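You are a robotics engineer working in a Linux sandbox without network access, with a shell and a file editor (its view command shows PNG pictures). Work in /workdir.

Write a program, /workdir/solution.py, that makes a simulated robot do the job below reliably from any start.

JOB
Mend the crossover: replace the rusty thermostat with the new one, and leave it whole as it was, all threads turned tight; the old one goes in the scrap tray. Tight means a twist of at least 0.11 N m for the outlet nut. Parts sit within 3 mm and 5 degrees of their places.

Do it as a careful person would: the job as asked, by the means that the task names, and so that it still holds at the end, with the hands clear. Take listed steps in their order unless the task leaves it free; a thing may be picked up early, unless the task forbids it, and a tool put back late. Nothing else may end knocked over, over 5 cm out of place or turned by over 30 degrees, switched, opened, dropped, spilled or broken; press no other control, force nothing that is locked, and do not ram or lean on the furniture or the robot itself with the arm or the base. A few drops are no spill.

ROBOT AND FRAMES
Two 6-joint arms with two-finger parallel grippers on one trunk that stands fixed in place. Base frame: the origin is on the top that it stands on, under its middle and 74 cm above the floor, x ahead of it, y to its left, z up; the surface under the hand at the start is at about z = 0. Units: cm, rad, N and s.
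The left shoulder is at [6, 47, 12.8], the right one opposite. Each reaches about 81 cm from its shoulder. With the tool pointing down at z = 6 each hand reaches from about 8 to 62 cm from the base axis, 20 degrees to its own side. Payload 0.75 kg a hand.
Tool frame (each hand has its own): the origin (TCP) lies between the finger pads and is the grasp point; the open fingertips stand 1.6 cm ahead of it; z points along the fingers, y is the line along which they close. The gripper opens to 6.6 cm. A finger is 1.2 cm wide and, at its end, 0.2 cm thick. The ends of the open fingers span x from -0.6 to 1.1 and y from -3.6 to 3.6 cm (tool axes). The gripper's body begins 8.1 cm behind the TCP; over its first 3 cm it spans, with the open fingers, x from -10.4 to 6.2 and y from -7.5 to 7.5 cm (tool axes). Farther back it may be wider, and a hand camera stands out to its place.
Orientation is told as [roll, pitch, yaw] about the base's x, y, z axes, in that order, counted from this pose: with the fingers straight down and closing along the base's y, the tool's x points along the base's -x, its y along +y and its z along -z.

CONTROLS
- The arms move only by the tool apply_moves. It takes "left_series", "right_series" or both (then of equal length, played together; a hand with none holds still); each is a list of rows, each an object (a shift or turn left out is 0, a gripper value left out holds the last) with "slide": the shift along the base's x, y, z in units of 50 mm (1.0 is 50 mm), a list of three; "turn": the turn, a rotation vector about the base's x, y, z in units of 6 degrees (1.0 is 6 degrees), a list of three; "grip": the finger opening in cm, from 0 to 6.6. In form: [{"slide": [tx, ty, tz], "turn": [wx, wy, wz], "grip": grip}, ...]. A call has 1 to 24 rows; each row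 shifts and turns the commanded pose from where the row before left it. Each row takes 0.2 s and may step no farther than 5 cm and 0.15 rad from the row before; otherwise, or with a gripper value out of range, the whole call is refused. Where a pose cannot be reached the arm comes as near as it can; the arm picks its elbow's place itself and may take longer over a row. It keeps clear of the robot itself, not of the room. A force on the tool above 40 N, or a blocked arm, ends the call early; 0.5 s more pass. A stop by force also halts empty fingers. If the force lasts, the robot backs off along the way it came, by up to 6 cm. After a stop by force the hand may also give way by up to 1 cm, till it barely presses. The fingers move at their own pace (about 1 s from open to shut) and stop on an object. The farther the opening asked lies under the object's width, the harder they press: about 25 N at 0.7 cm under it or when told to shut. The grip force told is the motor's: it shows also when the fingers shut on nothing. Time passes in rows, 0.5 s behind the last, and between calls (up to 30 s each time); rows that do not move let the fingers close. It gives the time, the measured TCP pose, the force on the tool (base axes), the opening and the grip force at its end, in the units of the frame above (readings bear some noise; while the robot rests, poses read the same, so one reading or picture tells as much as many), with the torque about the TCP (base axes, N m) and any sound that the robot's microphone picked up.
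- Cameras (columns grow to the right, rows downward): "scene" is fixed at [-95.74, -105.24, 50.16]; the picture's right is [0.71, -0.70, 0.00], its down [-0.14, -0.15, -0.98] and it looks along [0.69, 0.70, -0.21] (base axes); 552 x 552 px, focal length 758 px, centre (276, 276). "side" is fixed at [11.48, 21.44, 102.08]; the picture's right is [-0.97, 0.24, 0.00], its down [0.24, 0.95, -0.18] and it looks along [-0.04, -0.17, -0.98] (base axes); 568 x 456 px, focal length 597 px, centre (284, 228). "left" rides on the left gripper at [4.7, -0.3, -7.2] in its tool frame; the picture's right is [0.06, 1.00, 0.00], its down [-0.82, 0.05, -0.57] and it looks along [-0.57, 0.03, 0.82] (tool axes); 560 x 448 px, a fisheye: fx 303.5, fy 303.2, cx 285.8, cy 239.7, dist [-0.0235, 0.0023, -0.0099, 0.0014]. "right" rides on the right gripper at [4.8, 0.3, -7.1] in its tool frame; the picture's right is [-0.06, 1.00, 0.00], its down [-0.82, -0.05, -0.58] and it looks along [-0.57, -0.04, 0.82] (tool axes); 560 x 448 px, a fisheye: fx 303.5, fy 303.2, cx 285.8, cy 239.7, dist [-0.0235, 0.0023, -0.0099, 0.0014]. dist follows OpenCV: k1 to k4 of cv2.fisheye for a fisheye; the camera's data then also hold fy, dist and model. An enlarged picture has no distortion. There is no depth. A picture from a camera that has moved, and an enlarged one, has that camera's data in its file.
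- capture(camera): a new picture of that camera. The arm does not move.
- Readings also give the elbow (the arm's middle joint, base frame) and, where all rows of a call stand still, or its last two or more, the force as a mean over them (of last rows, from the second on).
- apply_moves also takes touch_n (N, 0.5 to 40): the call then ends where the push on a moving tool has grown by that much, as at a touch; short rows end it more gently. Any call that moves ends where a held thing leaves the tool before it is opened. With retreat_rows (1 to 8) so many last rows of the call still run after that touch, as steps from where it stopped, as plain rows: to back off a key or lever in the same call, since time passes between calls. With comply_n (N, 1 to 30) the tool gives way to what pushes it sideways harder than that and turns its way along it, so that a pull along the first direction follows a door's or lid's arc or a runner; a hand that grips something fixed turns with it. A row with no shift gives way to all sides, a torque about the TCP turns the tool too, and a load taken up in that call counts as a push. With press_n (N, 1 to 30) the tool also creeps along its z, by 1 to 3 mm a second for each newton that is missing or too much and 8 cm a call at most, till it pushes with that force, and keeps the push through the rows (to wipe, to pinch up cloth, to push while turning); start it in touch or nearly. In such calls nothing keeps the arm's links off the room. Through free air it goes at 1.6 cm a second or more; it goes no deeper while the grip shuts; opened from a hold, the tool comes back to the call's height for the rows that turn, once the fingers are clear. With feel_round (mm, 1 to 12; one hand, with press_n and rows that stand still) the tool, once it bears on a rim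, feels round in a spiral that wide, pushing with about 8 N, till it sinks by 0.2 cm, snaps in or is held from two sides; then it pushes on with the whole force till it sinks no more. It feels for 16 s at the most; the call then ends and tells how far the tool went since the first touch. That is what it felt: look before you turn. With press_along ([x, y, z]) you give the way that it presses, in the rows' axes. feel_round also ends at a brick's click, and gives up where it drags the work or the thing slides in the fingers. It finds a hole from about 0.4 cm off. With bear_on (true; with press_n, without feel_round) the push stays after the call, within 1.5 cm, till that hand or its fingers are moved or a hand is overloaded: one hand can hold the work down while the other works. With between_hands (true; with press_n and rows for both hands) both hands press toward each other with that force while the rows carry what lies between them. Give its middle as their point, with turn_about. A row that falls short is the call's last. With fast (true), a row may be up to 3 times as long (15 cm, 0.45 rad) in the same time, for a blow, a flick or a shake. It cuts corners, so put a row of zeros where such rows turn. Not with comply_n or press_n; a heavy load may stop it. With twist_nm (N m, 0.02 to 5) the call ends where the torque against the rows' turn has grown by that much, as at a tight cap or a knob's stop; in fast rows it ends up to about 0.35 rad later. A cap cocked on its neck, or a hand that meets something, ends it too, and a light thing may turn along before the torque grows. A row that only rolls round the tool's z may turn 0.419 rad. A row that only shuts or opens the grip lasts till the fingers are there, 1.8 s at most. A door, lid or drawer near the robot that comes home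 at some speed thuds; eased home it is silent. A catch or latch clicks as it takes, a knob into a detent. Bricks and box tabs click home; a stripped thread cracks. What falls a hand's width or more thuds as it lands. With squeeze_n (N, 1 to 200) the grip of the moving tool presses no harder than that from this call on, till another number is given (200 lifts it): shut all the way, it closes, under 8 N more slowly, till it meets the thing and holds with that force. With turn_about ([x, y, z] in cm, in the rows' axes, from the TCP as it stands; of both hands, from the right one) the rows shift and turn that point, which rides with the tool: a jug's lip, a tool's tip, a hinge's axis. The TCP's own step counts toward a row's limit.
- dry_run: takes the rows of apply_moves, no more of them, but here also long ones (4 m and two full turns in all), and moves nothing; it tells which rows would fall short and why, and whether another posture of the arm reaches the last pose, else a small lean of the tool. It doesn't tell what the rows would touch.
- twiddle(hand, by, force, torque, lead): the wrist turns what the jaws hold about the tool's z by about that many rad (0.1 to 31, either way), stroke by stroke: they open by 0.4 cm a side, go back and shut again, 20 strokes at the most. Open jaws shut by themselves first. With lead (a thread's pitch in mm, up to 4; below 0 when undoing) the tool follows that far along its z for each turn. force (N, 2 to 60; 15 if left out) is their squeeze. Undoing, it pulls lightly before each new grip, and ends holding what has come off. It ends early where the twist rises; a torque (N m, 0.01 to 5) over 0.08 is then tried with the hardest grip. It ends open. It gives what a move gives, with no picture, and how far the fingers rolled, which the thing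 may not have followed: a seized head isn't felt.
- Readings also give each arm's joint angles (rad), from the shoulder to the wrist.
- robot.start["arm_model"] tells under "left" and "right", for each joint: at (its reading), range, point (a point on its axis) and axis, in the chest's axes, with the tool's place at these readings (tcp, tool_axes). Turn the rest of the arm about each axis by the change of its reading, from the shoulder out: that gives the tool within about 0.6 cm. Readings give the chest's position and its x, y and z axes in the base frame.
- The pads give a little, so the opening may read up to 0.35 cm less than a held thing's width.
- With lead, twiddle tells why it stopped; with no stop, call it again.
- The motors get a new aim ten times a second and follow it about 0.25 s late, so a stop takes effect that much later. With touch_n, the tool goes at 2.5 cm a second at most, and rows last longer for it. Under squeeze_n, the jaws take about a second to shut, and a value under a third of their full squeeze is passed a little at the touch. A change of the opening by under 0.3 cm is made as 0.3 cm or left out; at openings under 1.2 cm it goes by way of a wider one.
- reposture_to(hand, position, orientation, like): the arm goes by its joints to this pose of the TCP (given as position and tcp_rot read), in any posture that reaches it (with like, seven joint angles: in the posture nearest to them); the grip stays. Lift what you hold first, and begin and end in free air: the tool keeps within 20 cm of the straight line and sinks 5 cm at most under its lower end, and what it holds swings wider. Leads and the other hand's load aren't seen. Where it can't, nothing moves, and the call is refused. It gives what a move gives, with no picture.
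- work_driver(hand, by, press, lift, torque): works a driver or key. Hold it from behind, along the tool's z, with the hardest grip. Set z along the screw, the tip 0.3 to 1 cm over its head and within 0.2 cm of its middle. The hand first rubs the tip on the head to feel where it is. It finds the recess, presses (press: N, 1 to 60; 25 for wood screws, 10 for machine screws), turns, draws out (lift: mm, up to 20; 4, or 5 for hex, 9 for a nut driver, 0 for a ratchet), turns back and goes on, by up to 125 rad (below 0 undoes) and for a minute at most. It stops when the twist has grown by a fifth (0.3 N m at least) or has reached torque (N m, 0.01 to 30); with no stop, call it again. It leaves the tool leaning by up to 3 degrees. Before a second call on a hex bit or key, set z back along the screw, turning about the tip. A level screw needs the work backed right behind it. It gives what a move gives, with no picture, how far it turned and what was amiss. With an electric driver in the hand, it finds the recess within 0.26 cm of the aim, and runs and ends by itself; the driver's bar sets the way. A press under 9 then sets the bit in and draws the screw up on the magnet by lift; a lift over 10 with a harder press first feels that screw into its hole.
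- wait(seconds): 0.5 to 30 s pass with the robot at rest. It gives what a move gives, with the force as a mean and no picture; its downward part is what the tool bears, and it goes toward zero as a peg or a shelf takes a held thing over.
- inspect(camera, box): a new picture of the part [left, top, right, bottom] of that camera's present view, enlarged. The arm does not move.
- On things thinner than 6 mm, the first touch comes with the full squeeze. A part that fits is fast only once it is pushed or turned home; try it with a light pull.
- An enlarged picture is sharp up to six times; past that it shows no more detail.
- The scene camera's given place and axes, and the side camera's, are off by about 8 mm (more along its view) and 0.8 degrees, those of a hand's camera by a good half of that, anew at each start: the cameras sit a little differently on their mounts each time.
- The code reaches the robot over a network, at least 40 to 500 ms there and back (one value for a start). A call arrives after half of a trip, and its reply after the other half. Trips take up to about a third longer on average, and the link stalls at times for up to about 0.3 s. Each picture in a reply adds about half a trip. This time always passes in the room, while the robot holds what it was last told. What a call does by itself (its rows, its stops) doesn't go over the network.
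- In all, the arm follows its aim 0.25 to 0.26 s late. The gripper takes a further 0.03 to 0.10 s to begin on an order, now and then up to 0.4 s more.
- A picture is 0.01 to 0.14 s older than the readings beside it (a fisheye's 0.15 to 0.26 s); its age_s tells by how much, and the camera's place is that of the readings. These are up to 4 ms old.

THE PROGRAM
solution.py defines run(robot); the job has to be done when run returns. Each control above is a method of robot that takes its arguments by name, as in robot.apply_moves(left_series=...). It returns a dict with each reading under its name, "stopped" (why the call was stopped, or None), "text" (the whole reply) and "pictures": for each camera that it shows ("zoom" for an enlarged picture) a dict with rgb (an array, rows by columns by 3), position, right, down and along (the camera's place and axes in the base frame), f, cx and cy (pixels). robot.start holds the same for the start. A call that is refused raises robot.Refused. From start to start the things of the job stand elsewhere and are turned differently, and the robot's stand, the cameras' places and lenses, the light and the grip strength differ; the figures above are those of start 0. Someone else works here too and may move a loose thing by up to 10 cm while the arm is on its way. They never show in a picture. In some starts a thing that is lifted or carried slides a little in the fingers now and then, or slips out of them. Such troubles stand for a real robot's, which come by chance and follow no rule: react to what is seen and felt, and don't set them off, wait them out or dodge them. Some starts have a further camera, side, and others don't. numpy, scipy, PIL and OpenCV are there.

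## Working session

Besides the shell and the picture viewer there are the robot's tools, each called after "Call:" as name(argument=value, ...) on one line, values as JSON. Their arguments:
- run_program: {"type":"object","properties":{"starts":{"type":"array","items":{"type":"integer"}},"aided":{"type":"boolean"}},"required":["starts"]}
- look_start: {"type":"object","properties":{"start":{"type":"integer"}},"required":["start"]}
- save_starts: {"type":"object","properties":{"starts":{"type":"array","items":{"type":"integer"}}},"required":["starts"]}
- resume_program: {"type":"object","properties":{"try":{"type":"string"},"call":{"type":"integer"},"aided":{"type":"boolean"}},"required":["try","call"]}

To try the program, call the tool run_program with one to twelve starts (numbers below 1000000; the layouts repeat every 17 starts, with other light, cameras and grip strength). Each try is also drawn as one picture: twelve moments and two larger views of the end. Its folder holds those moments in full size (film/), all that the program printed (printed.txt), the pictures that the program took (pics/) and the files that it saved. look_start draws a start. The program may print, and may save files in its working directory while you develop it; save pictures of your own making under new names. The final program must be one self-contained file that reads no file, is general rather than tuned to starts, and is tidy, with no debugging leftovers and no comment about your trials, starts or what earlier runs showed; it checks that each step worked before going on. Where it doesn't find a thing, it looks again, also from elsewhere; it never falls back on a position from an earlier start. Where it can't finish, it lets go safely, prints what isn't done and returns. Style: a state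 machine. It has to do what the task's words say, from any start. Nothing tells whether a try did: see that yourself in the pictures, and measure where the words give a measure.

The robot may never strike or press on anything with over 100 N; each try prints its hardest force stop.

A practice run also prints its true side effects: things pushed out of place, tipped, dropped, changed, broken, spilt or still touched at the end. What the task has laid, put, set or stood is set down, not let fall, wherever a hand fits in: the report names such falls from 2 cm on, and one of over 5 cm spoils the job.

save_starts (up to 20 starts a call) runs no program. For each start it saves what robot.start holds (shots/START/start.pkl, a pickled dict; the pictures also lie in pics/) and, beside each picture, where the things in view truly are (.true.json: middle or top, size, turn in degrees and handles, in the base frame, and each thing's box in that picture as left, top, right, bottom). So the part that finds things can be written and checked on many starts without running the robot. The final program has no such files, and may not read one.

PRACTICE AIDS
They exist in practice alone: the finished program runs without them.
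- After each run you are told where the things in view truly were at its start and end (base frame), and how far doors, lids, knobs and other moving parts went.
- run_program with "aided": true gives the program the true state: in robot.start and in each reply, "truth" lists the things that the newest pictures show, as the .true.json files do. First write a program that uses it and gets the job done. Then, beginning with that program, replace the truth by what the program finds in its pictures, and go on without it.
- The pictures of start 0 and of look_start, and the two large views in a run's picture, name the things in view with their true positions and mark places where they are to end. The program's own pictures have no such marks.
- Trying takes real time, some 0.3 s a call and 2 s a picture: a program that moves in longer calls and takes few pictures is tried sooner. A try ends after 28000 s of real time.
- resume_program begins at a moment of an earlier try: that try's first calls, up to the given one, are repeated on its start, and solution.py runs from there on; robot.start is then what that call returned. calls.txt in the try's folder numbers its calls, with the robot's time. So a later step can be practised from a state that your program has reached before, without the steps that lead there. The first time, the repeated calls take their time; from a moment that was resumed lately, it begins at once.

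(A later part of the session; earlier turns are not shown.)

```bash
cd /workdir && ls -la . src dev && wc -l src/*.py dev/*.py && cat src/a_geom.py src/b_parts.py
```

```text
.:
total 52
drwxr-xr-x 10 agent agent 4096 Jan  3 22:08 .
drwxr-xr-x 22 root  root  4096 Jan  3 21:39 ..
drwxr-xr-x  2 agent agent 4096 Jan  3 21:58 __pycache__
drwxr-xr-x  3 agent agent 4096 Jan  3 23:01 dev
-rw-r--r--  1 agent agent  828 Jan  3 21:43 mont.py
drwxr-xr-x  2 agent agent 4096 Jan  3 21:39 pics
drwxr-xr-x 32 agent agent 4096 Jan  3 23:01 runs
drwxr-xr-x 37 agent agent 4096 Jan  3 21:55 shots
-rw-r--r--  1 agent agent 1462 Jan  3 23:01 solution.py
drwxr-xr-x  2 agent agent 4096 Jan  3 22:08 src
drwxr-xr-x  3 agent agent 4096 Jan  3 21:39 start0
drwxr-xr-x  2 agent agent 4096 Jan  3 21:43 v

dev:
total 441628
drwxr-xr-x  3 agent agent      4096 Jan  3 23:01 .
drwxr-xr-x 10 agent agent      4096 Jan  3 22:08 ..
drwxr-xr-x  2 agent agent      4096 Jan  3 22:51 __pycache__
-rw-r--r--  1 agent agent      1019 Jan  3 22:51 band.py
-rw-r--r--  1 agent agent      6335 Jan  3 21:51 calib.py
-rw-r--r--  1 agent agent      1149 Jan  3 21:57 core.py
-rw-r--r--  1 agent agent      2709 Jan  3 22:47 dims.py
-rw-r--r--  1 agent agent      3458 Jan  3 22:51 exp.py
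-rw-r--r--  1 agent agent      2947 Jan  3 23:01 exp_insert.py
-rw-r--r--  1 agent agent  50949322 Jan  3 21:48 fit1.pkl
-rw-r--r--  1 agent agent       895 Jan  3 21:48 fit1.py
-rw-r--r--  1 agent agent      1494 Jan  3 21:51 fit2.pkl
-rw-r--r--  1 agent agent      3372 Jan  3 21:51 fit2.py
-rw-r--r--  1 agent agent 362368857 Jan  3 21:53 fit3.pkl
-rw-r--r--  1 agent agent      2386 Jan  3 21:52 fit3.py
-rw-r--r--  1 agent agent      1687 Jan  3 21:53 fit4.py
-rw-r--r--  1 agent agent     86654 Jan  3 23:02 follow.log
-rw-r--r--  1 agent agent      1715 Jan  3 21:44 mini.py
-rw-r--r--  1 agent agent      1424 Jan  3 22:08 rec.py
-rw-r--r--  1 agent agent      2405 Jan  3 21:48 shapes.py
-rw-r--r--  1 agent agent   3216350 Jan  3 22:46 state_empty.pkl
-rw-r--r--  1 agent agent   3216316 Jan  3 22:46 state_empty2.pkl
-rw-r--r--  1 agent agent   3216315 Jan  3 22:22 state_free.pkl
-rw-r--r--  1 agent agent   3216315 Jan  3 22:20 state_free2.pkl
-rw-r--r--  1 agent agent   3216124 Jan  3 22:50 state_mast.pkl
-rw-r--r--  1 agent agent   3216315 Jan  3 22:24 state_near.pkl
-rw-r--r--  1 agent agent   3216514 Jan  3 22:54 state_newhover.pkl
-rw-r--r--  1 agent agent   3216281 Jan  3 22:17 state_nut.pkl
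-rw-r--r--  1 agent agent   3216281 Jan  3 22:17 state_nut2.pkl
-rw-r--r--  1 agent agent   3216315 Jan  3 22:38 state_nutsoff.pkl
-rw-r--r--  1 agent agent   3216315 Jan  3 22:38 state_open.pkl
-rw-r--r--  1 agent agent   3216315 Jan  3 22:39 state_open2.pkl
-rw-r--r--  1 agent agent       594 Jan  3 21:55 t.py
-rw-r--r--  1 agent agent     64653 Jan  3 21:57 t2.pkl
-rw-r--r--  1 agent agent      1831 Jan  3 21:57 t2.py
-rw-r--r--  1 agent agent      1082 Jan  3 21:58 t3.py
-rw-r--r--  1 agent agent       634 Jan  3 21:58 t4.py
-rw-r--r--  1 agent agent       696 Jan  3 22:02 t5.py
-rw-r--r--  1 agent agent      1091 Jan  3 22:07 t6.py
-rw-r--r--  1 agent agent      1030 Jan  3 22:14 t7.py
-rw-r--r--  1 agent agent      1354 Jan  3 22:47 t8.py
-rw-r--r--  1 agent agent       651 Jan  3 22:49 t9.py

src:
total 52
drwxr-xr-x  2 agent agent  4096 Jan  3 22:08 .
drwxr-xr-x 10 agent agent  4096 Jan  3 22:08 ..
-rw-r--r--  1 agent agent  4556 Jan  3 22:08 a_geom.py
-rw-r--r--  1 agent agent  3540 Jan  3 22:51 b_parts.py
-rw-r--r--  1 agent agent 12609 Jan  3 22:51 c_vision.py
-rw-r--r--  1 agent agent 12977 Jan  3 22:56 d_arm.py
  137 src/a_geom.py
   67 src/b_parts.py
  247 src/c_vision.py
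  271 src/d_arm.py
   18 dev/band.py
  105 dev/calib.py
   18 dev/core.py
   40 dev/dims.py
   55 dev/exp.py
   34 dev/exp_insert.py
   15 dev/fit1.py
   48 dev/fit2.py
   34 dev/fit3.py
   28 dev/fit4.py
   30 dev/mini.py
   28 dev/rec.py
   30 dev/shapes.py
   11 dev/t.py
   24 dev/t2.py
   21 dev/t3.py
    7 dev/t4.py
   10 dev/t5.py
   16 dev/t6.py
   19 dev/t7.py
   18 dev/t8.py
    9 dev/t9.py
 1340 total
import time

import cv2
import numpy as np
from scipy.spatial import ConvexHull
from scipy.spatial.transform import Rotation

X, Y, Z = np.eye(3)
DEG = np.pi / 180


# ---------------------------------------------------------------- poses (4 x 4, cm)

def unit(v):
    v = np.asarray(v, float)
    return v / np.maximum(np.linalg.norm(v, axis=-1, keepdims=True), 1e-12)


def norm(v):
    return float(np.linalg.norm(v))


def rot(vector):
    return Rotation.from_rotvec(np.array(vector, float)).as_matrix()


def rotvec(matrix):
    return Rotation.from_matrix(matrix[:3, :3]).as_rotvec()


def pose(p=(0, 0, 0), R=np.eye(3)):
    T = np.eye(4)
    T[:3, :3], T[:3, 3] = R, p
    return T


def inv(T):
    return pose(-T[:3, :3].T @ T[:3, 3], T[:3, :3].T)


def apply(T, points):
    return np.asarray(points, float) @ T[:3, :3].T + T[:3, 3]


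def nudged(T, step):
    """T shifted by step[:3] and turned about its own origin by step[3:], in the outer frame's axes."""
    return pose(T[:3, 3] + step[:3], rot(step[3:]) @ T[:3, :3])


def between(A, B):
    """The step that takes A to B."""
    return np.r_[B[:3, 3] - A[:3, 3], rotvec(B[:3, :3] @ A[:3, :3].T)]


def raised(T, dz):
    return pose(T[:3, 3] + dz * Z, T[:3, :3])


def heading(T):
    return float(np.arctan2(T[1, 0], T[0, 0]))


def tilt(T):
    return float(np.arccos(np.clip(T[2, 2], -1, 1)))


def wrap(angle, period=2 * np.pi):
    return (angle + period / 2) % period - period / 2


# ---------------------------------------------------------------- shapes

def circle(r, z, x=0.0, y=0.0, n=32):
    a = np.arange(n) * 2 * np.pi / n
    r *= 1 + (np.pi / n) ** 2 / 3 * (n > 8)
    return np.c_[x + r * np.cos(a), y + r * np.sin(a), np.full(n, float(z))]


def lathe(profile, x=0.0, y=0.0, n=32):
    return np.vstack([circle(r, z, x, y, n) for r, z in profile])


def box(xs, ys, zs):
    return np.array([[x, y, z] for x in xs for y in ys for z in zs], float)


class Solid:
    """A convex piece of a part. Its outline shows against other stuff; its sharp edges may show, too."""

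    def __init__(self, points, stuff, creases=False, shown=True):
        self.points, self.stuff, self.shown = np.asarray(points, float), stuff, shown
        hull = ConvexHull(self.points)
        self.planes = np.unique(hull.equations.round(5), axis=0)
        self.middle = (self.points.min(0) + self.points.max(0)) / 2
        self.radius = np.linalg.norm(self.points - self.middle, axis=1).max()
        face, k = np.nonzero(hull.neighbors > np.arange(len(hull.simplices))[:, None])
        n1, n2 = hull.equations[face, :3], hull.equations[hull.neighbors[face, k], :3]
        bend = (n1 * n2).sum(1)
        real = bend < 0.99999
        self.ends = np.c_[hull.simplices[face, (k + 1) % 3], hull.simplices[face, (k + 2) % 3]][real]
        self.n1, self.n2, self.sharp = n1[real], n2[real], (bend[real] < 0.8) & creases

    def edges(self, eye):
        """Ends of the edges seen from eye, the way outward from each, and whether it is an outline."""
        to_eye = eye - self.points[self.ends[:, 0]]
        front1, front2 = (self.n1 * to_eye).sum(1) > 0, (self.n2 * to_eye).sum(1) > 0
        outline = front1 != front2
        keep = outline | (self.sharp & front1)
        ends = self.ends[keep]
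        return ends, self.points[ends[:, 0]] - self.points.mean(0), outline[keep]

    def hides(self, eye, points, margin=-0.02):
        rays = points - eye
        hidden = np.zeros(len(points), bool)
        near = np.linalg.norm(np.cross(unit(rays), self.middle - eye), axis=1) < self.radius + max(margin, 0)
        if near.any():
            rate = rays[near] @ self.planes[:, :3].T
            rate[np.abs(rate) < 1e-9] = 1e-9
            t = (margin - self.planes[:, 3] - self.planes[:, :3] @ eye) / rate
            hidden[near] = np.where(rate < 0, t, 0).max(1).clip(0) < np.where(rate > 0, t, 1).min(1).clip(None, 1)
        return hidden


class Rim:
    """A closed line on a part's surface, such as the mouth of a hole; it is seen from the side that it faces."""
    shown = True

    def __init__(self, points, stuff=None, facing=Z):
        self.points, self.stuff, self.facing = np.asarray(points, float), stuff, np.asarray(facing, float)

    def edges(self, eye):
        i = np.arange(len(self.points))
        i = i[unit(eye - self.points) @ self.facing > 0.15]
        return np.c_[i, (i + 1) % len(self.points)], self.points.mean(0) - self.points[i], np.ones(len(i), bool)

    def hides(self, eye, points, margin=0.0):
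        return np.zeros(len(points), bool)


# ---------------------------------------------------------------- the parts
# The work frame lies on the bench under the bore: x runs through the studs, y the way the spout leans.

STUD_X, STUD_Z, FACE_Z, SEAT_Z = 5.6, 9.23, 7.0, 8.3
HERE = np.eye(4)


def flange(bottom, top):
    return np.vstack([lathe([(r, bottom), (r, top - 0.08), (r - 0.08, top)], x, 0, n)
                      for r, x, n in ((3.49, 0, 48), (1.19, STUD_X, 24), (1.19, -STUD_X, 24))])


def crossover_shape():
    def bolt(x, y, z):
        return Solid(lathe([(0.48, z), (0.48, z + 0.25), (0.39, z + 0.32)], x, y, 16), "metal")

    shape = [Solid(box((-16, 16), (-5, 6.97), (0, 1.0)), "wood"),
             Solid(lathe([(2.72, 1), (2.72, 5.9)]), "metal"), Solid(flange(5.8, FACE_Z), "metal"),
             Rim(circle(2.75, FACE_Z + 0.01))]
    for side in (-1, 1):
        foot = [lathe([(1.39, 1), (1.39, 2.06)], side * x, y, 24) for x in (11.46, 13.38) for y in (-1.2, 3.98)]
        section = circle(1.55, 0, n=24)[:, [2, 0, 1]]
        shape += [Solid(np.vstack(foot), "metal"),
                  Solid(lathe([(2.09, 2), (2.09, 4.5), (1.5, 5.35)], side * 12.41, 1.4), "metal"),
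                  Solid(np.vstack([section + [0, 0.12, 3.74], section + [side * 12.41, 1.4, 3.91]]), "metal", shown=False),
                  Solid(lathe([(0.375, FACE_Z), (0.375, 9.03), (0.28, STUD_Z)], side * STUD_X, 0, 16), "black"),
                  bolt(side * 6.91, -3.86, 1.02), bolt(side * 6.91, 5.82, 1.02),
                  bolt(side * 12.42, -1.52, 2.06), bolt(side * 12.42, 4.47, 2.06)]
    return shape


SPOUT = pose((0, 0.04, 3.085), rot(-X * 0.619))
CROSSOVER = crossover_shape()
OUTLET = [Solid(flange(0, 1.28), "black"),
          Solid(lathe([(2.45, 1.2), (2.45, 3.19), (2.28, 3.7), (1.9, 4.25)]), "black"),
          Solid(apply(SPOUT, lathe([(1.64, 0), (1.64, 5.66)])), "black"),
          Solid(apply(SPOUT, lathe([(1.71, 5.13), (1.71, 5.33)])), "black"),
          Rim(circle(0.49, 1.28, STUD_X, n=16)), Rim(circle(0.49, 1.28, -STUD_X, n=16))]
NUT = [Solid(lathe([(0.845, 0), (0.845, 0.13)]), "brass"),
       Solid(lathe([(0.765, 0.08), (0.765, 1.1)], n=6), "brass", creases=True), Rim(circle(0.395, 1.1), "brass")]
RING = [Solid(lathe([(2.66, 0), (2.66, 1.0)], n=40), "red"), Rim(circle(2.13, 1.0), "red"), Rim(circle(2.13, 0), "red", -Z)]
TRAY = [Solid(np.vstack([lathe([(1.2, 0), (1.2, 3.4)], x, y, 16) for x in (-6.3, 6.3) for y in (-5.3, 5.3)]), "red")]
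HOLDER = [Solid(box((-4, 4), (-4, 4), (0, 3.2)), "wood", creases=True)]


def thermostat_shape(stuff):
    bridge = np.vstack([box((-x, x), (-0.6, 0.6), [z]) for x, z in ((1.5, 3.1), (1.3, 4.4), (0.8, 4.8))])
    return [Solid(lathe([(2.7, 2.5), (2.7, 2.65)], n=40), stuff), Solid(bridge, stuff, creases=True),
            Solid(lathe([(1.8, 2.65), (1.7, 3.1)]), stuff, creases=True),
            Solid(lathe([(0.75, 0), (1.4, 0.3), (1.4, 0.5)]), None),
            Solid(lathe([(1.42, 0.45), (1.42, 2.5)], n=16), stuff, shown=False)]


def finger_shape(side):
    def section(z, grown=0.0):
        up = (TIP_Z - z) / 5.225
        return box((TIP_X - 0.5 - 1.87 * up - grown, TIP_X + 0.5 + 1.01 * up + grown),
                   side * np.array([0.527 * up - 0.008 - grown, 0.165 + 2.396 * up + grown]), [z])

    return [Solid(np.vstack([section(TIP_Z), section(-2.6)]), "black"),
            Solid(np.vstack([section(-2.4, 0.05), section(-4.6, 0.6), section(-4.6, 0.6) - 3.5 * Z]), "black", shown=False)]


TIP_X, TIP_Z = 0.35, 1.6
FINGERS = {side: finger_shape(side) for side in (-1, 1)}
```

```bash
cd /workdir && cat src/c_vision.py
```

```text
# ---------------------------------------------------------------- pictures

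def ramp(value, zero, one):
    return np.clip((value - zero) / (one - zero), 0, 1)


class View:
    """One picture: its lens, and how much each pixel looks like each kind of stuff."""

    def __init__(self, picture):
        self.rgb = np.asarray(picture["rgb"], np.float32)
        self.size = np.array(self.rgb.shape[1::-1])
        self.focal = np.array([picture["f"], picture.get("fy", picture["f"])], float)
        self.centre = np.array([picture["cx"], picture["cy"]]) - 0.5
        self.dist = picture.get("dist") if picture.get("model") == "fisheye" else None
        axes = np.c_[picture["right"], picture["down"], picture["along"]]
        self.told = pose(picture["position"], Rotation.from_matrix(axes).as_matrix())
        self.sharp = cv2.GaussianBlur(self.rgb, (0, 0), 0.8)
        self.stuff = self.classify(cv2.GaussianBlur(self.rgb, (0, 0), 1.0))
        self.blurred = {}

    @staticmethod
    def classify(rgb):
        r, g, b = np.log(rgb + 8).transpose(2, 0, 1)
        bright = rgb.max(2)
        grey = ramp(np.abs(r - b), 0.34, 0.17)
        return {None: np.zeros_like(r),
                "bench": ramp(b - r, 0.15, 0.32),
                "wood": ramp(r - b, 0.08, 0.26) * ramp(g - b, 0.75, 0.55) * ramp(r - g, 0.5, 0.35),
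                "brass": ramp(g - b, 0.35, 0.7) * ramp(r - g, 0.62, 0.47),
                "red": ramp(r - g, 0.3, 0.55) * ramp((r - g) - (g - b), 0.1, 0.3),
                "rust": ramp(r - b, 0.2, 0.4) * ramp((r - g) - (g - b), 0.4, 0.2),
                "black": ramp(bright, 135, 85) * ramp(np.abs(r - b), 0.45, 0.28),
                "metal": ramp(bright, 60, 110) * grey}

    def bent(self, angle):
        return 1 + sum(k * angle ** (2 * i + 2) for i, k in enumerate(self.dist))

    def project(self, points):
        """Pixels of points given in the camera's frame."""
        if self.dist is None:
            return points[:, :2] / np.maximum(points[:, 2:], 1e-3) * self.focal + self.centre
        aside = np.linalg.norm(points[:, :2], axis=1) + 1e-9
        angle = np.arctan2(aside, points[:, 2])
        return points[:, :2] * (angle * self.bent(np.minimum(angle, 1.1)) / aside)[:, None] * self.focal + self.centre

    def rays(self, pixels):
        flat = (np.atleast_2d(pixels) - self.centre) / self.focal
        if self.dist is None:
            return unit(np.c_[flat, np.ones(len(flat))])
        angle = radius = np.linalg.norm(flat, axis=1) + 1e-9
        for _ in range(6):
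            angle = radius / self.bent(np.minimum(angle, 1.1))
        return np.c_[flat * (np.sin(angle) / radius)[:, None], np.cos(angle)]

    def holds(self, pixels, border=5):
        inside = ((pixels > border) & (pixels < self.size - 1 - border)).all(1)
        if self.dist is not None:
            inside &= np.linalg.norm((pixels - self.centre) / self.focal, axis=1) < 0.99
        return inside

    def layers(self, stuff, scale):
        """Colour and likeness to the stuff, blurred over scale pixels."""
        if (stuff, scale) not in self.blurred:
            stack = np.dstack([self.sharp, self.stuff[stuff]]).astype(np.float32)
            self.blurred[stuff, scale] = cv2.GaussianBlur(stack, (0, 0), 0.7 * scale) if scale > 1 else stack
        return self.blurred[stuff, scale]

    def read(self, stuff, scale, pixels):
        pixels = pixels.astype(np.float32)
        return cv2.remap(self.layers(stuff, scale), pixels[..., 0], pixels[..., 1], cv2.INTER_LINEAR,
                         borderMode=cv2.BORDER_REPLICATE)


# ---------------------------------------------------------------- fitting shapes to pictures

def hidden(blockers, points):
    """Which points of the camera's frame lie behind blockers: (shape, pose in that frame, margin)."""
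    covered = np.zeros(len(points), bool)
    for shape, T, margin in blockers:
        back = inv(T)
        local = apply(back, points)
        for solid in shape:
            covered |= solid.hides(back[:3, 3], local, margin)
    return covered


class Marks:
    """Points along the edges that a picture should show, with their normals and how they move with the unknowns."""

    def __init__(self, sight, x, count):
        self.view = view = sight.view
        T = sight.place(x)
        runs, stuffs = [], []
        for index, (shape, at) in enumerate(sight.parts):
            eye = inv(T @ at)[:3, 3]
            for solid in shape:
                if solid.shown:
                    ends, outward, outline = solid.edges(eye)
                    runs.append(np.c_[apply(at, solid.points[ends[:, 0]]), apply(at, solid.points[ends[:, 1]]),
                                      outward @ at[:3, :3].T, np.full(len(ends), index)])
                    stuffs += [solid.stuff if edge else None for edge in outline]
        runs = np.vstack(runs)
        length = view.focal[0] * np.linalg.norm(unit(apply(T, runs[:, :3])) - unit(apply(T, runs[:, 3:6])), axis=1)
        total = np.cumsum(length)
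        along = np.arange(1.0, total[-1], max(2.0, total[-1] / (3 * count)))
        i = np.searchsorted(total, along)
        tangent = runs[i, 3:6] - runs[i, :3]
        points = runs[i, 3:6] - tangent * ((total[i] - along) / length[i])[:, None]
        seen = apply(T, points)
        keep = np.nonzero(view.holds(view.project(seen)) & (seen[:, 2] > 1))[0]
        own = [(shape, T @ at, -0.02) for shape, at in sight.parts]
        keep = keep[~hidden(own + list(sight.blockers), seen[keep])]
        self.length = len(keep) * total[-1] / max(len(along), 1)
        if len(keep) > count:
            keep = keep[np.linspace(0, len(keep) - 1, count).astype(int)]
        i, points, tangent = i[keep], points[keep], tangent[keep]
        self.part = runs[i, 9].astype(int)
        self.pixels = view.project(seen[keep])
        self.tangent = unit(view.project(apply(T, points + 0.01 * unit(tangent))) - self.pixels)
        self.normal = self.tangent[:, ::-1] * [-1, 1]
        outward = view.project(apply(T, points + 0.01 * unit(runs[i, 6:9]))) - self.pixels
        self.normal *= np.where((self.normal * outward).sum(1) < 0, -1, 1)[:, None]
        self.motion = np.stack([view.project(apply(sight.place(x + 1e-3 * e), points)) - self.pixels
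                                for e in np.eye(len(x))], 2) / 1e-3
        self.across = np.einsum("nd,ndk->nk", self.normal, self.motion)
        names = [stuffs[k] for k in i]
        self.groups = {name: np.array([n == name for n in names]) for name in dict.fromkeys(names)}

    def likeness(self, steps, scale):
        """For each trial step of the unknowns, summed over the marks: how well the picture bears them out."""
        total = np.zeros(len(steps))
        for stuff, group in self.groups.items():
            at = self.pixels[group] + np.einsum("ndk,mk->mnd", self.motion[group], steps, optimize=True)
            out = self.normal[group] * (scale + 0.5)
            change = self.view.read(stuff, scale, at - out) - self.view.read(stuff, scale, at + out)
            contrast = np.abs(change[..., :3]).sum(2)
            total += (contrast / (contrast + 60) + change[..., 3]).sum(1)
        return total

    def edges(self, reach):
        """How far along its normal each mark finds its edge, and how clear that edge is (0 to 1)."""
        offsets = np.arange(-reach - 2, reach + 2.1, 0.5)
        found, clear = np.zeros((2, len(self.pixels)))
        for stuff, group in self.groups.items():
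            line = self.pixels[group, None] + self.normal[group, None] * offsets[:, None]
            profile = sum(self.view.read(stuff, 1, line + aside * self.tangent[group, None]) for aside in (-1.5, 0, 1.5)) / 3
            slope = np.linalg.norm(profile[:, 4:, :3] - profile[:, :-4, :3], axis=2) / 2
            before, here, after = slope[:, 1:-3], slope[:, 2:-2], slope[:, 3:-1]
            leaves = np.clip(0.3 + profile[:, :-8, 3] - profile[:, 8:, 3], 0.1, 1)
            worth = (here > before) * (here >= after) * np.sqrt(np.maximum(here - 2.5, 0)) * leaves
            worth = worth * np.exp(-2 * (offsets[4:-4] / reach) ** 2)
            best = np.arange(len(worth)), worth.argmax(1)
            curve = np.minimum(before[best] - 2 * here[best] + after[best], -1e-6)
            found[group] = offsets[4:-4][best[1]] + np.clip(0.25 * (before[best] - after[best]) / curve, -0.5, 0.5)
            clear[group] = (worth[best] > 0) * ramp(here[best], 2.5, 8)
        return found, clear


class Sight:
    """Parts, each (shape, pose), riding on a frame that place(x) sets before the camera of a view."""

    def __init__(self, view, parts, place, blockers=()):
        self.view, self.parts, self.place, self.blockers = view, parts, place, blockers


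class Fit:
    """Finds the unknowns x, each expected to be about 0 +- 1, for which the sights match their pictures."""

    def __init__(self, sights, unknowns, seed=0):
        self.sights, self.x = sights, np.zeros(unknowns)
        self.random = np.random.default_rng(seed)
        self.spread, self.match, self.likeness, self.length = np.eye(unknowns), 0.0, 0.0, 0.0

    def marks(self, count):
        every = [Marks(sight, self.x, max(count // len(self.sights), 40)) for sight in self.sights]
        return [marks for marks in every if len(marks.pixels)]

    def seek(self, trials=500):
        """A random search that narrows down on ever sharper pictures."""
        root = 1.3 * np.eye(len(self.x))
        for _ in range(8):
            every = self.marks(160)
            if not every:
                break
            across = np.vstack([marks.across for marks in every])
            blur = np.sqrt(((across @ root) ** 2).sum(1).mean())
            if blur < 1.5:
                break
            scale = int(2 ** np.clip(np.round(np.log2(blur / 4)), 0, 3))
            steps = self.random.standard_normal((trials, len(self.x))) @ root.T
            steps[0] = 0
            worth = sum(marks.likeness(steps, scale) for marks in every) / len(across)
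            elite = steps[np.argsort(0.004 * ((self.x + steps) ** 2).sum(1) - worth)[:trials // 25]]
            self.x = self.x + elite[0]
            scatter = elite - elite.mean(0)
            root = np.linalg.cholesky(0.7 * scatter.T @ scatter / len(elite) + 0.06 * root @ root.T)
        return self

    def polish(self, reaches=(6, 4, 2.5, 2), count=500):
        """Robust least squares on the distances to the nearest edges."""
        for reach in reaches:
            every = self.marks(count)
            if not every:
                return self
            across = np.vstack([marks.across for marks in every])
            found, clear = np.hstack([marks.edges(reach) for marks in every])
            step = np.zeros(len(self.x))
            for tolerance in np.maximum(reach * np.array([0.5, 0.35, 0.25, 0.25]), 0.7):
                weight = clear / (1 + ((found - across @ step) / tolerance) ** 2) ** 2
                sureness = across.T @ (across * weight[:, None]) + np.eye(len(step))
                step = np.linalg.solve(sureness, across.T @ (weight * found) - self.x)
            self.x = self.x + step
        self.spread = np.linalg.inv(sureness)
        self.hits = clear * ramp(np.abs(found - across @ step), 1.6, 0.8)
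        self.part = np.concatenate([marks.part for marks in every])
        self.match = float(self.hits.mean())
        self.likeness = float(sum(marks.likeness(step[None], 2)[0] for marks in every) / len(found))
        self.length = sum(marks.length for marks in every)
        return self


class Shot:
    """A view with its camera's pose in the work frame, and the fingers that stand before it."""

    def __init__(self, view, camera, fingers):
        self.view, self.camera, self.fingers = view, camera, fingers

    def blockers(self, parts):
        return self.fingers + [(shape, inv(self.camera) @ at, -0.05) for shape, at in parts]


def measure(shape, guess, slack, shots, others=(), seeds=2):
    """Fits a part near a guess of its pose, which is off by about slack. The fit's pose tells where it is."""
    middle = pose(np.vstack([solid.points for solid in shape]).mean(0))

    def place(x):
        return nudged(guess @ middle, np.multiply(slack, x)) @ inv(middle)

    sights = [Sight(shot.view, [(shape, HERE)], lambda x, back=inv(shot.camera): back @ place(x), shot.blockers(others))
              for shot in shots]
    fits = [Fit(sights, 6).polish()] + [Fit(sights, 6, seed).seek().polish() for seed in range(seeds)]
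    best = max(fits, key=lambda fit: fit.match + fit.likeness)
    best.pose = place(best.x)
    return best
```

```bash
cd /workdir && cat src/d_arm.py
```

```text
# ---------------------------------------------------------------- one arm and its camera

JOINTS = [0, 1, 3, 4, 5, 6]
DOWN = np.diag([-1.0, 1.0, -1.0])
TIP = pose((0, 0, TIP_Z))
OPEN = 6.6


class Trouble(Exception):
    """A step did not work; the state machine looks again and decides how to go on."""


def hand_at(tip, yaw, pitch=0.0):
    """The tool pose whose axis passes the fingertips at tip; its camera looks along yaw, and down by pitch more."""
    return pose(tip, rot(Z * yaw) @ rot(Y * pitch) @ DOWN) @ inv(TIP)


def tip_of(T):
    return apply(T, TIP[:3, 3])


class Arm:
    """Moves a hand in the work frame.

    The joints read wrongly by degrees and stick by friction. A Kalman filter, fed by sights of the crossover,
    learns where the hand truly is; its state is the work's place (6), the joints' offsets (6), their sag (6)
    and what their coarse readings leave out (6). Each joint's aim is led by its friction.
    """

    def __init__(self, robot, name):
        self.robot, self.name = robot, name
        self.side = 1 if name == "left" else -1
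        model = robot.start["arm_model"][name]
        chest = pose(robot.start["chest position"], np.array(robot.start["chest axes"]).T)
        self.zero, self.limits = np.array(model["at"])[JOINTS], np.array(model["range"])[JOINTS]
        self.axes = unit(np.array(model["axis"])[JOINTS] @ chest[:3, :3].T)
        self.pivots = apply(chest, np.array(model["point"])[JOINTS])
        self.flange = chest @ pose(model["tcp"], Rotation.from_matrix(np.array(model["tool_axes"]).T).as_matrix())
        self.trim = np.zeros((2, 6))
        self.work = np.eye(4)
        self.errors = np.zeros(24)
        self.doubt = np.diag(np.r_[2, 2, 0.6, 0.003, 0.003, 0.06, 0.02, 0.02, 0.03, 0.04, 0.05, 0.06,
                                   [0.02] * 6, [5e-4] * 6] ** 2)
        self.note(robot.start)
        self.aim, self.anchored = self.q, False
        self.told_mount = inv(self.chain(self.q)[0]) @ View(robot.start["pictures"][name]).told
        self.mount = self.told_mount

    def note(self, reply):
        q = np.array(reply[self.name + "_joint angles"])[JOINTS]
        moved = np.abs(q - getattr(self, "q", q))
        for j in np.nonzero(moved > 0.0011)[0]:
            self.errors[18 + j] = self.doubt[18 + j] = self.doubt[:, 18 + j] = 0
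            self.doubt[18 + j, 18 + j] = 5e-4 ** 2
            self.doubt[6 + j, 6 + j] += 0.002 ** 2 * moved[j]
        self.q = q
        self.width, self.squeeze = reply[self.name + "_grip_width"], reply[self.name + "_grasp_force"]
        self.torque = np.array(reply[self.name + "_ft_torque"])
        self.stopped = reply["stopped"]
        return reply

    # ---- kinematics

    def chain(self, q):
        """The tool's pose in the base frame and its Jacobian."""
        T, axes, pivots = np.eye(4), np.empty((6, 3)), np.empty((6, 3))
        for j, R in enumerate(rot(self.axes * (q - self.zero)[:, None])):
            axes[j], pivots[j] = T[:3, :3] @ self.axes[j], apply(T, self.pivots[j])
            T = T @ pose(self.pivots[j] - R @ self.pivots[j], R)
        T = T @ self.flange
        return T, np.r_[np.cross(axes, T[:3, 3] - pivots).T, axes.T]

    def true(self, q):
        """The tool's true pose in the work frame at these readings, its Jacobian, and the joints' loads."""
        T, J = self.chain(q)
        load = -(J[2] + np.cross(J[3:].T, T[:3, :3] @ [-1, 0, -11])[:, 2]) / 40
        T, J = self.chain(q + self.errors[6:12] + self.errors[12:18] * load + self.errors[18:])
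        base = self.base
        return base @ T, np.r_[base[:3, :3] @ J[:3], base[:3, :3] @ J[3:]], load

    @property
    def base(self):
        """The base frame in the work frame."""
        return nudged(HERE, self.errors[:6]) @ inv(self.work)

    @property
    def pose(self):
        return self.true(self.q)[0]

    def solve(self, target, q=None):
        """The readings at which the tool is truly at target, or None."""
        if q is None:
            aim = inv(self.base) @ target
            swing = -self.side * np.arctan2(aim[1, 3] - self.pivots[0, 1], aim[0, 3] - self.pivots[0, 0])
            q = np.array([swing, 0, 1.5, 0, 1.6, wrap(swing + self.side * heading(aim[:3, :3] @ DOWN))])
        for _ in range(40):
            T, J, _ = self.true(q)
            miss = between(T, target)
            if norm(miss * [1, 1, 1, 20, 20, 20]) < 2e-3:
                free = (q > self.limits[:, 0] + [0.05, 0.05, 0.3, 0.05, 0.05, 0.03]) & (q < self.limits[:, 1] - 0.03)
                return q if free.all() else None
            step = np.linalg.solve(J.T @ J + 1e-6 * np.eye(6), J.T @ miss)
            q = q + step * min(1, 0.4 / np.abs(step).max())
        return None

    # ---- moving

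    def band(self, q):
        """How far each joint's aim leads its reading while that falls (first row) or rises (second row)."""
        reach = norm((self.chain(q)[0][:3, 3] - self.pivots[0])[:2])
        return self.trim + DEG * np.array([[-0.28, -0.049 * reach, -1.0, -0.16, -0.13, -0.3],
                                           [0.15, 0.8 - 0.018 * reach, 0.03, 0.22, 0.42, 0.25]])

    def anchor(self):
        """Gives the arm a known command: the pose at which it stands."""
        aim = self.q + self.band(self.q).mean(0)
        T = self.chain(aim)[0]
        self.note(self.robot.reposture_to(hand=self.name, position=T[:3, 3].tolist(), like=np.insert(aim, 2, 0).tolist(),
                                          orientation=Rotation.from_matrix(T[:3, :3] @ DOWN).as_euler("xyz").tolist()))
        self.aim, self.anchored = aim, True

    def send(self, aims, grip=None, **options):
        """Plays joint aims, one for each row."""
        poses = [self.chain(q)[0] for q in [self.aim] + aims]
        steps = [between(a, b) for a, b in zip(poses, poses[1:])]
        rows = [{"slide": (s[:3] / 5).round(5).tolist(), "turn": (s[3:] / (6 * DEG)).round(5).tolist()} for s in steps]
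        if grip is not None:
            rows[0]["grip"] = float(grip)
        for first in range(0, len(rows), 24):
            self.note(self.robot.apply_moves(**{self.name + "_series": rows[first:first + 24]}, **options))
            if self.stopped:
                self.aim, self.anchored = self.q, False
                raise Trouble(self.stopped)
        self.aim = aims[-1]

    def follow(self, path, pace=1.0, **options):
        """Takes the joints through the readings in path. Each gets its slack taken up first, and is eased at the end."""
        aims, here, way = [self.aim], self.q, np.zeros(6)

        def aim_at(q, way):
            low, high = self.band(q)
            aim = q + low + (high - low) * (way + 1) / 2
            turn, step = np.abs(aim - aims[-1]), between(self.chain(aims[-1])[0], self.chain(aim)[0])
            rows = max(norm(step[:3]) / (2.6 * pace), turn[:3].max() / 0.075, norm(step[3:]) / 0.14, 1)
            aims.extend(np.linspace(aims[-1], aim, int(np.ceil(rows)) + 1)[1:])

        for q in path:
            moves = np.abs(q - here) > 0.0012
            new_way = np.where(moves, np.sign(q - here), way)
            if (new_way != way)[1:3].any():
                aim_at(here, new_way)
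            here, way = np.where(moves, q, here), new_way
            aim_at(here, way)
        aim_at(here, way)
        aim_at(here, 0)
        before = self.q
        self.send(aims[1:], **options)
        self.last = (here, way, self.q - before)

    def shift(self, joints, axes, point, goal, **options):
        """Takes a point that rides on the tool to goal along these axes, by these joints alone."""
        T, J, _ = self.true(self.q)
        lever = J[:3] + np.cross(J[3:].T, T[:3, :3] @ point).T
        turn = np.zeros(6)
        turn[joints] = np.linalg.lstsq(lever[np.ix_(axes, joints)], (goal - apply(T, point))[axes], rcond=0.05)[0]
        low, high = self.band(self.q)
        start = np.where(np.abs(turn) > 0.0012, self.q + np.where(turn > 0, high, low), self.aim)
        end = np.where(np.abs(turn) > 0.0012, self.q + turn + (low + high) / 2, self.aim)
        rows = int(np.ceil(norm(lever @ turn) / 0.25)) + 1
        self.send(list(np.linspace(start, start + turn, rows)) + [start + turn] * 2 + [end], **options)

    def align(self, point, goal, within=0.05):
        """Brings a point on the tool right over goal with the wrist, whose steps are the finest."""
        for _ in range(5):
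            if norm((apply(self.pose, point) - goal)[:2]) < within:
                break
            self.shift([3, 4], [0, 1], point, goal)

    def sink(self, depth, **options):
        """A short way down, or up, with the shoulder alone, which leaves the hand's aim as it is."""
        self.shift([1], [2], TIP[:3, 3], tip_of(self.pose) - depth * Z, **options)

    def wiggle(self, radius, depth):
        """Circles with the wrist, widening and narrowing again, while the shoulder bears down as for so much depth."""
        T, J, _ = self.true(self.q)
        lever = J[:3] + np.cross(J[3:].T, T[:3, 2] * TIP_Z).T
        middle = self.aim.copy()
        middle[1] = self.q[1] + self.band(self.q)[1, 1] - depth / lever[2, 1]
        aims = np.tile(middle, (24, 1))
        k = np.arange(24)
        loop = radius * np.interp(k, [0, 4, 15, 22], [0.3, 1, 1, 0]) * [np.cos(k * 0.8), np.sin(k * 0.8)]
        aims[:, 3:5] += np.linalg.solve(lever[:2, 3:5], loop).T
        self.send(list(aims))

    def ease(self, **options):
        """Stops pushing: every joint's aim goes to the middle of its slack."""
        self.send([self.q + self.band(self.q).mean(0)], **options)

    def roll(self, angle, step=0.4, **options):
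        """Turns the hand about its own axis, to the left as seen from above."""
        turn = np.eye(6)[5] * self.side * angle
        self.send(list(np.linspace(self.aim, self.aim + turn, int(np.ceil(abs(angle) / step)) + 1)[1:]), **options)

    def move(self, *targets, pace=1.0, **options):
        """Straight lines through the targets."""
        path, q, here = [], self.q, self.pose
        for target in targets:
            step = between(here, target)
            count = int(np.ceil(max(norm(step[:3]) / (2.3 * pace), norm(step[3:]) / 0.125, 1e-6)))
            for k in range(1, count + 1):
                q = self.solve(nudged(here, step * k / count), q)
                if q is None:
                    raise Trouble("a pose is out of the %s arm's reach" % self.name)
                path.append(q)
            here = target
        self.follow(path, pace, **options)

    def grip(self, width, force=200):
        self.send([self.aim], grip=width, squeeze_n=force)

    def rest(self):
        self.note(self.robot.wait(seconds=0.5))

    # ---- seeing

    def look(self):
        """A picture from the hand's camera, once the arm has come to rest."""
        for _ in range(4):
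            time.sleep(0.3)
            view = View(self.robot.capture(camera=self.name)["pictures"][self.name])
            if norm(view.told[:3, 3] - (self.chain(self.q)[0] @ self.told_mount)[:3, 3]) < 0.16:
                break
            self.rest()
        return view

    def fingers(self):
        return [(FINGERS[side], pose((0, side * self.width / 2, 0))) for side in (-1, 1)]

    def blockers(self):
        return [(shape, inv(self.mount) @ at, 0.06) for shape, at in self.fingers()]

    def find_mount(self, shots):
        """Where the camera sits, from pictures of the hand's own fingers: (view, fingers)."""
        scale = np.repeat([0.4, 0.005], 3)
        sights = [Sight(view, fingers, lambda x: inv(nudged(self.told_mount, scale * x))) for view, fingers in shots]
        fit = max((Fit(sights, 6, seed).seek().polish() for seed in range(3)), key=lambda f: f.match)
        self.mount = nudged(self.told_mount, scale * fit.x)
        return fit.match > 0.85

    def locate(self, view, parts, blockers=()):
        """Fits the crossover and what sits on it to a view. Returns the camera's pose, and whether it was seen."""
        T, J, load = self.true(self.q)
        shift = np.eye(6)
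        shift[:3, 3:] = np.cross(np.eye(3), T[:3, 3] - self.errors[:3]).T
        H = np.c_[shift, J, J * load, J]
        expected = H @ self.doubt @ H.T
        root = np.linalg.cholesky(expected + np.diag(np.repeat([0.15, 0.008], 3) ** 2))
        sight = Sight(view, parts, lambda x: inv(nudged(T, root @ x) @ self.mount), self.blockers() + list(blockers))
        for seed in range(3):
            fit = Fit([sight], 6, seed).seek().polish()
            if fit.match > 0.62 or fit.length < 300:
                break
        if fit.match <= 0.62 or fit.length < 300:
            return T @ self.mount, False
        noise = root @ fit.spread @ root.T + np.diag(np.repeat([0.01, 0.0008], 3) ** 2)
        gain = self.doubt @ H.T @ np.linalg.inv(expected + noise)
        self.errors = self.errors + gain @ (root @ fit.x)
        self.doubt = self.doubt - gain @ H @ self.doubt
        return nudged(T, root @ fit.x) @ self.mount, True
```

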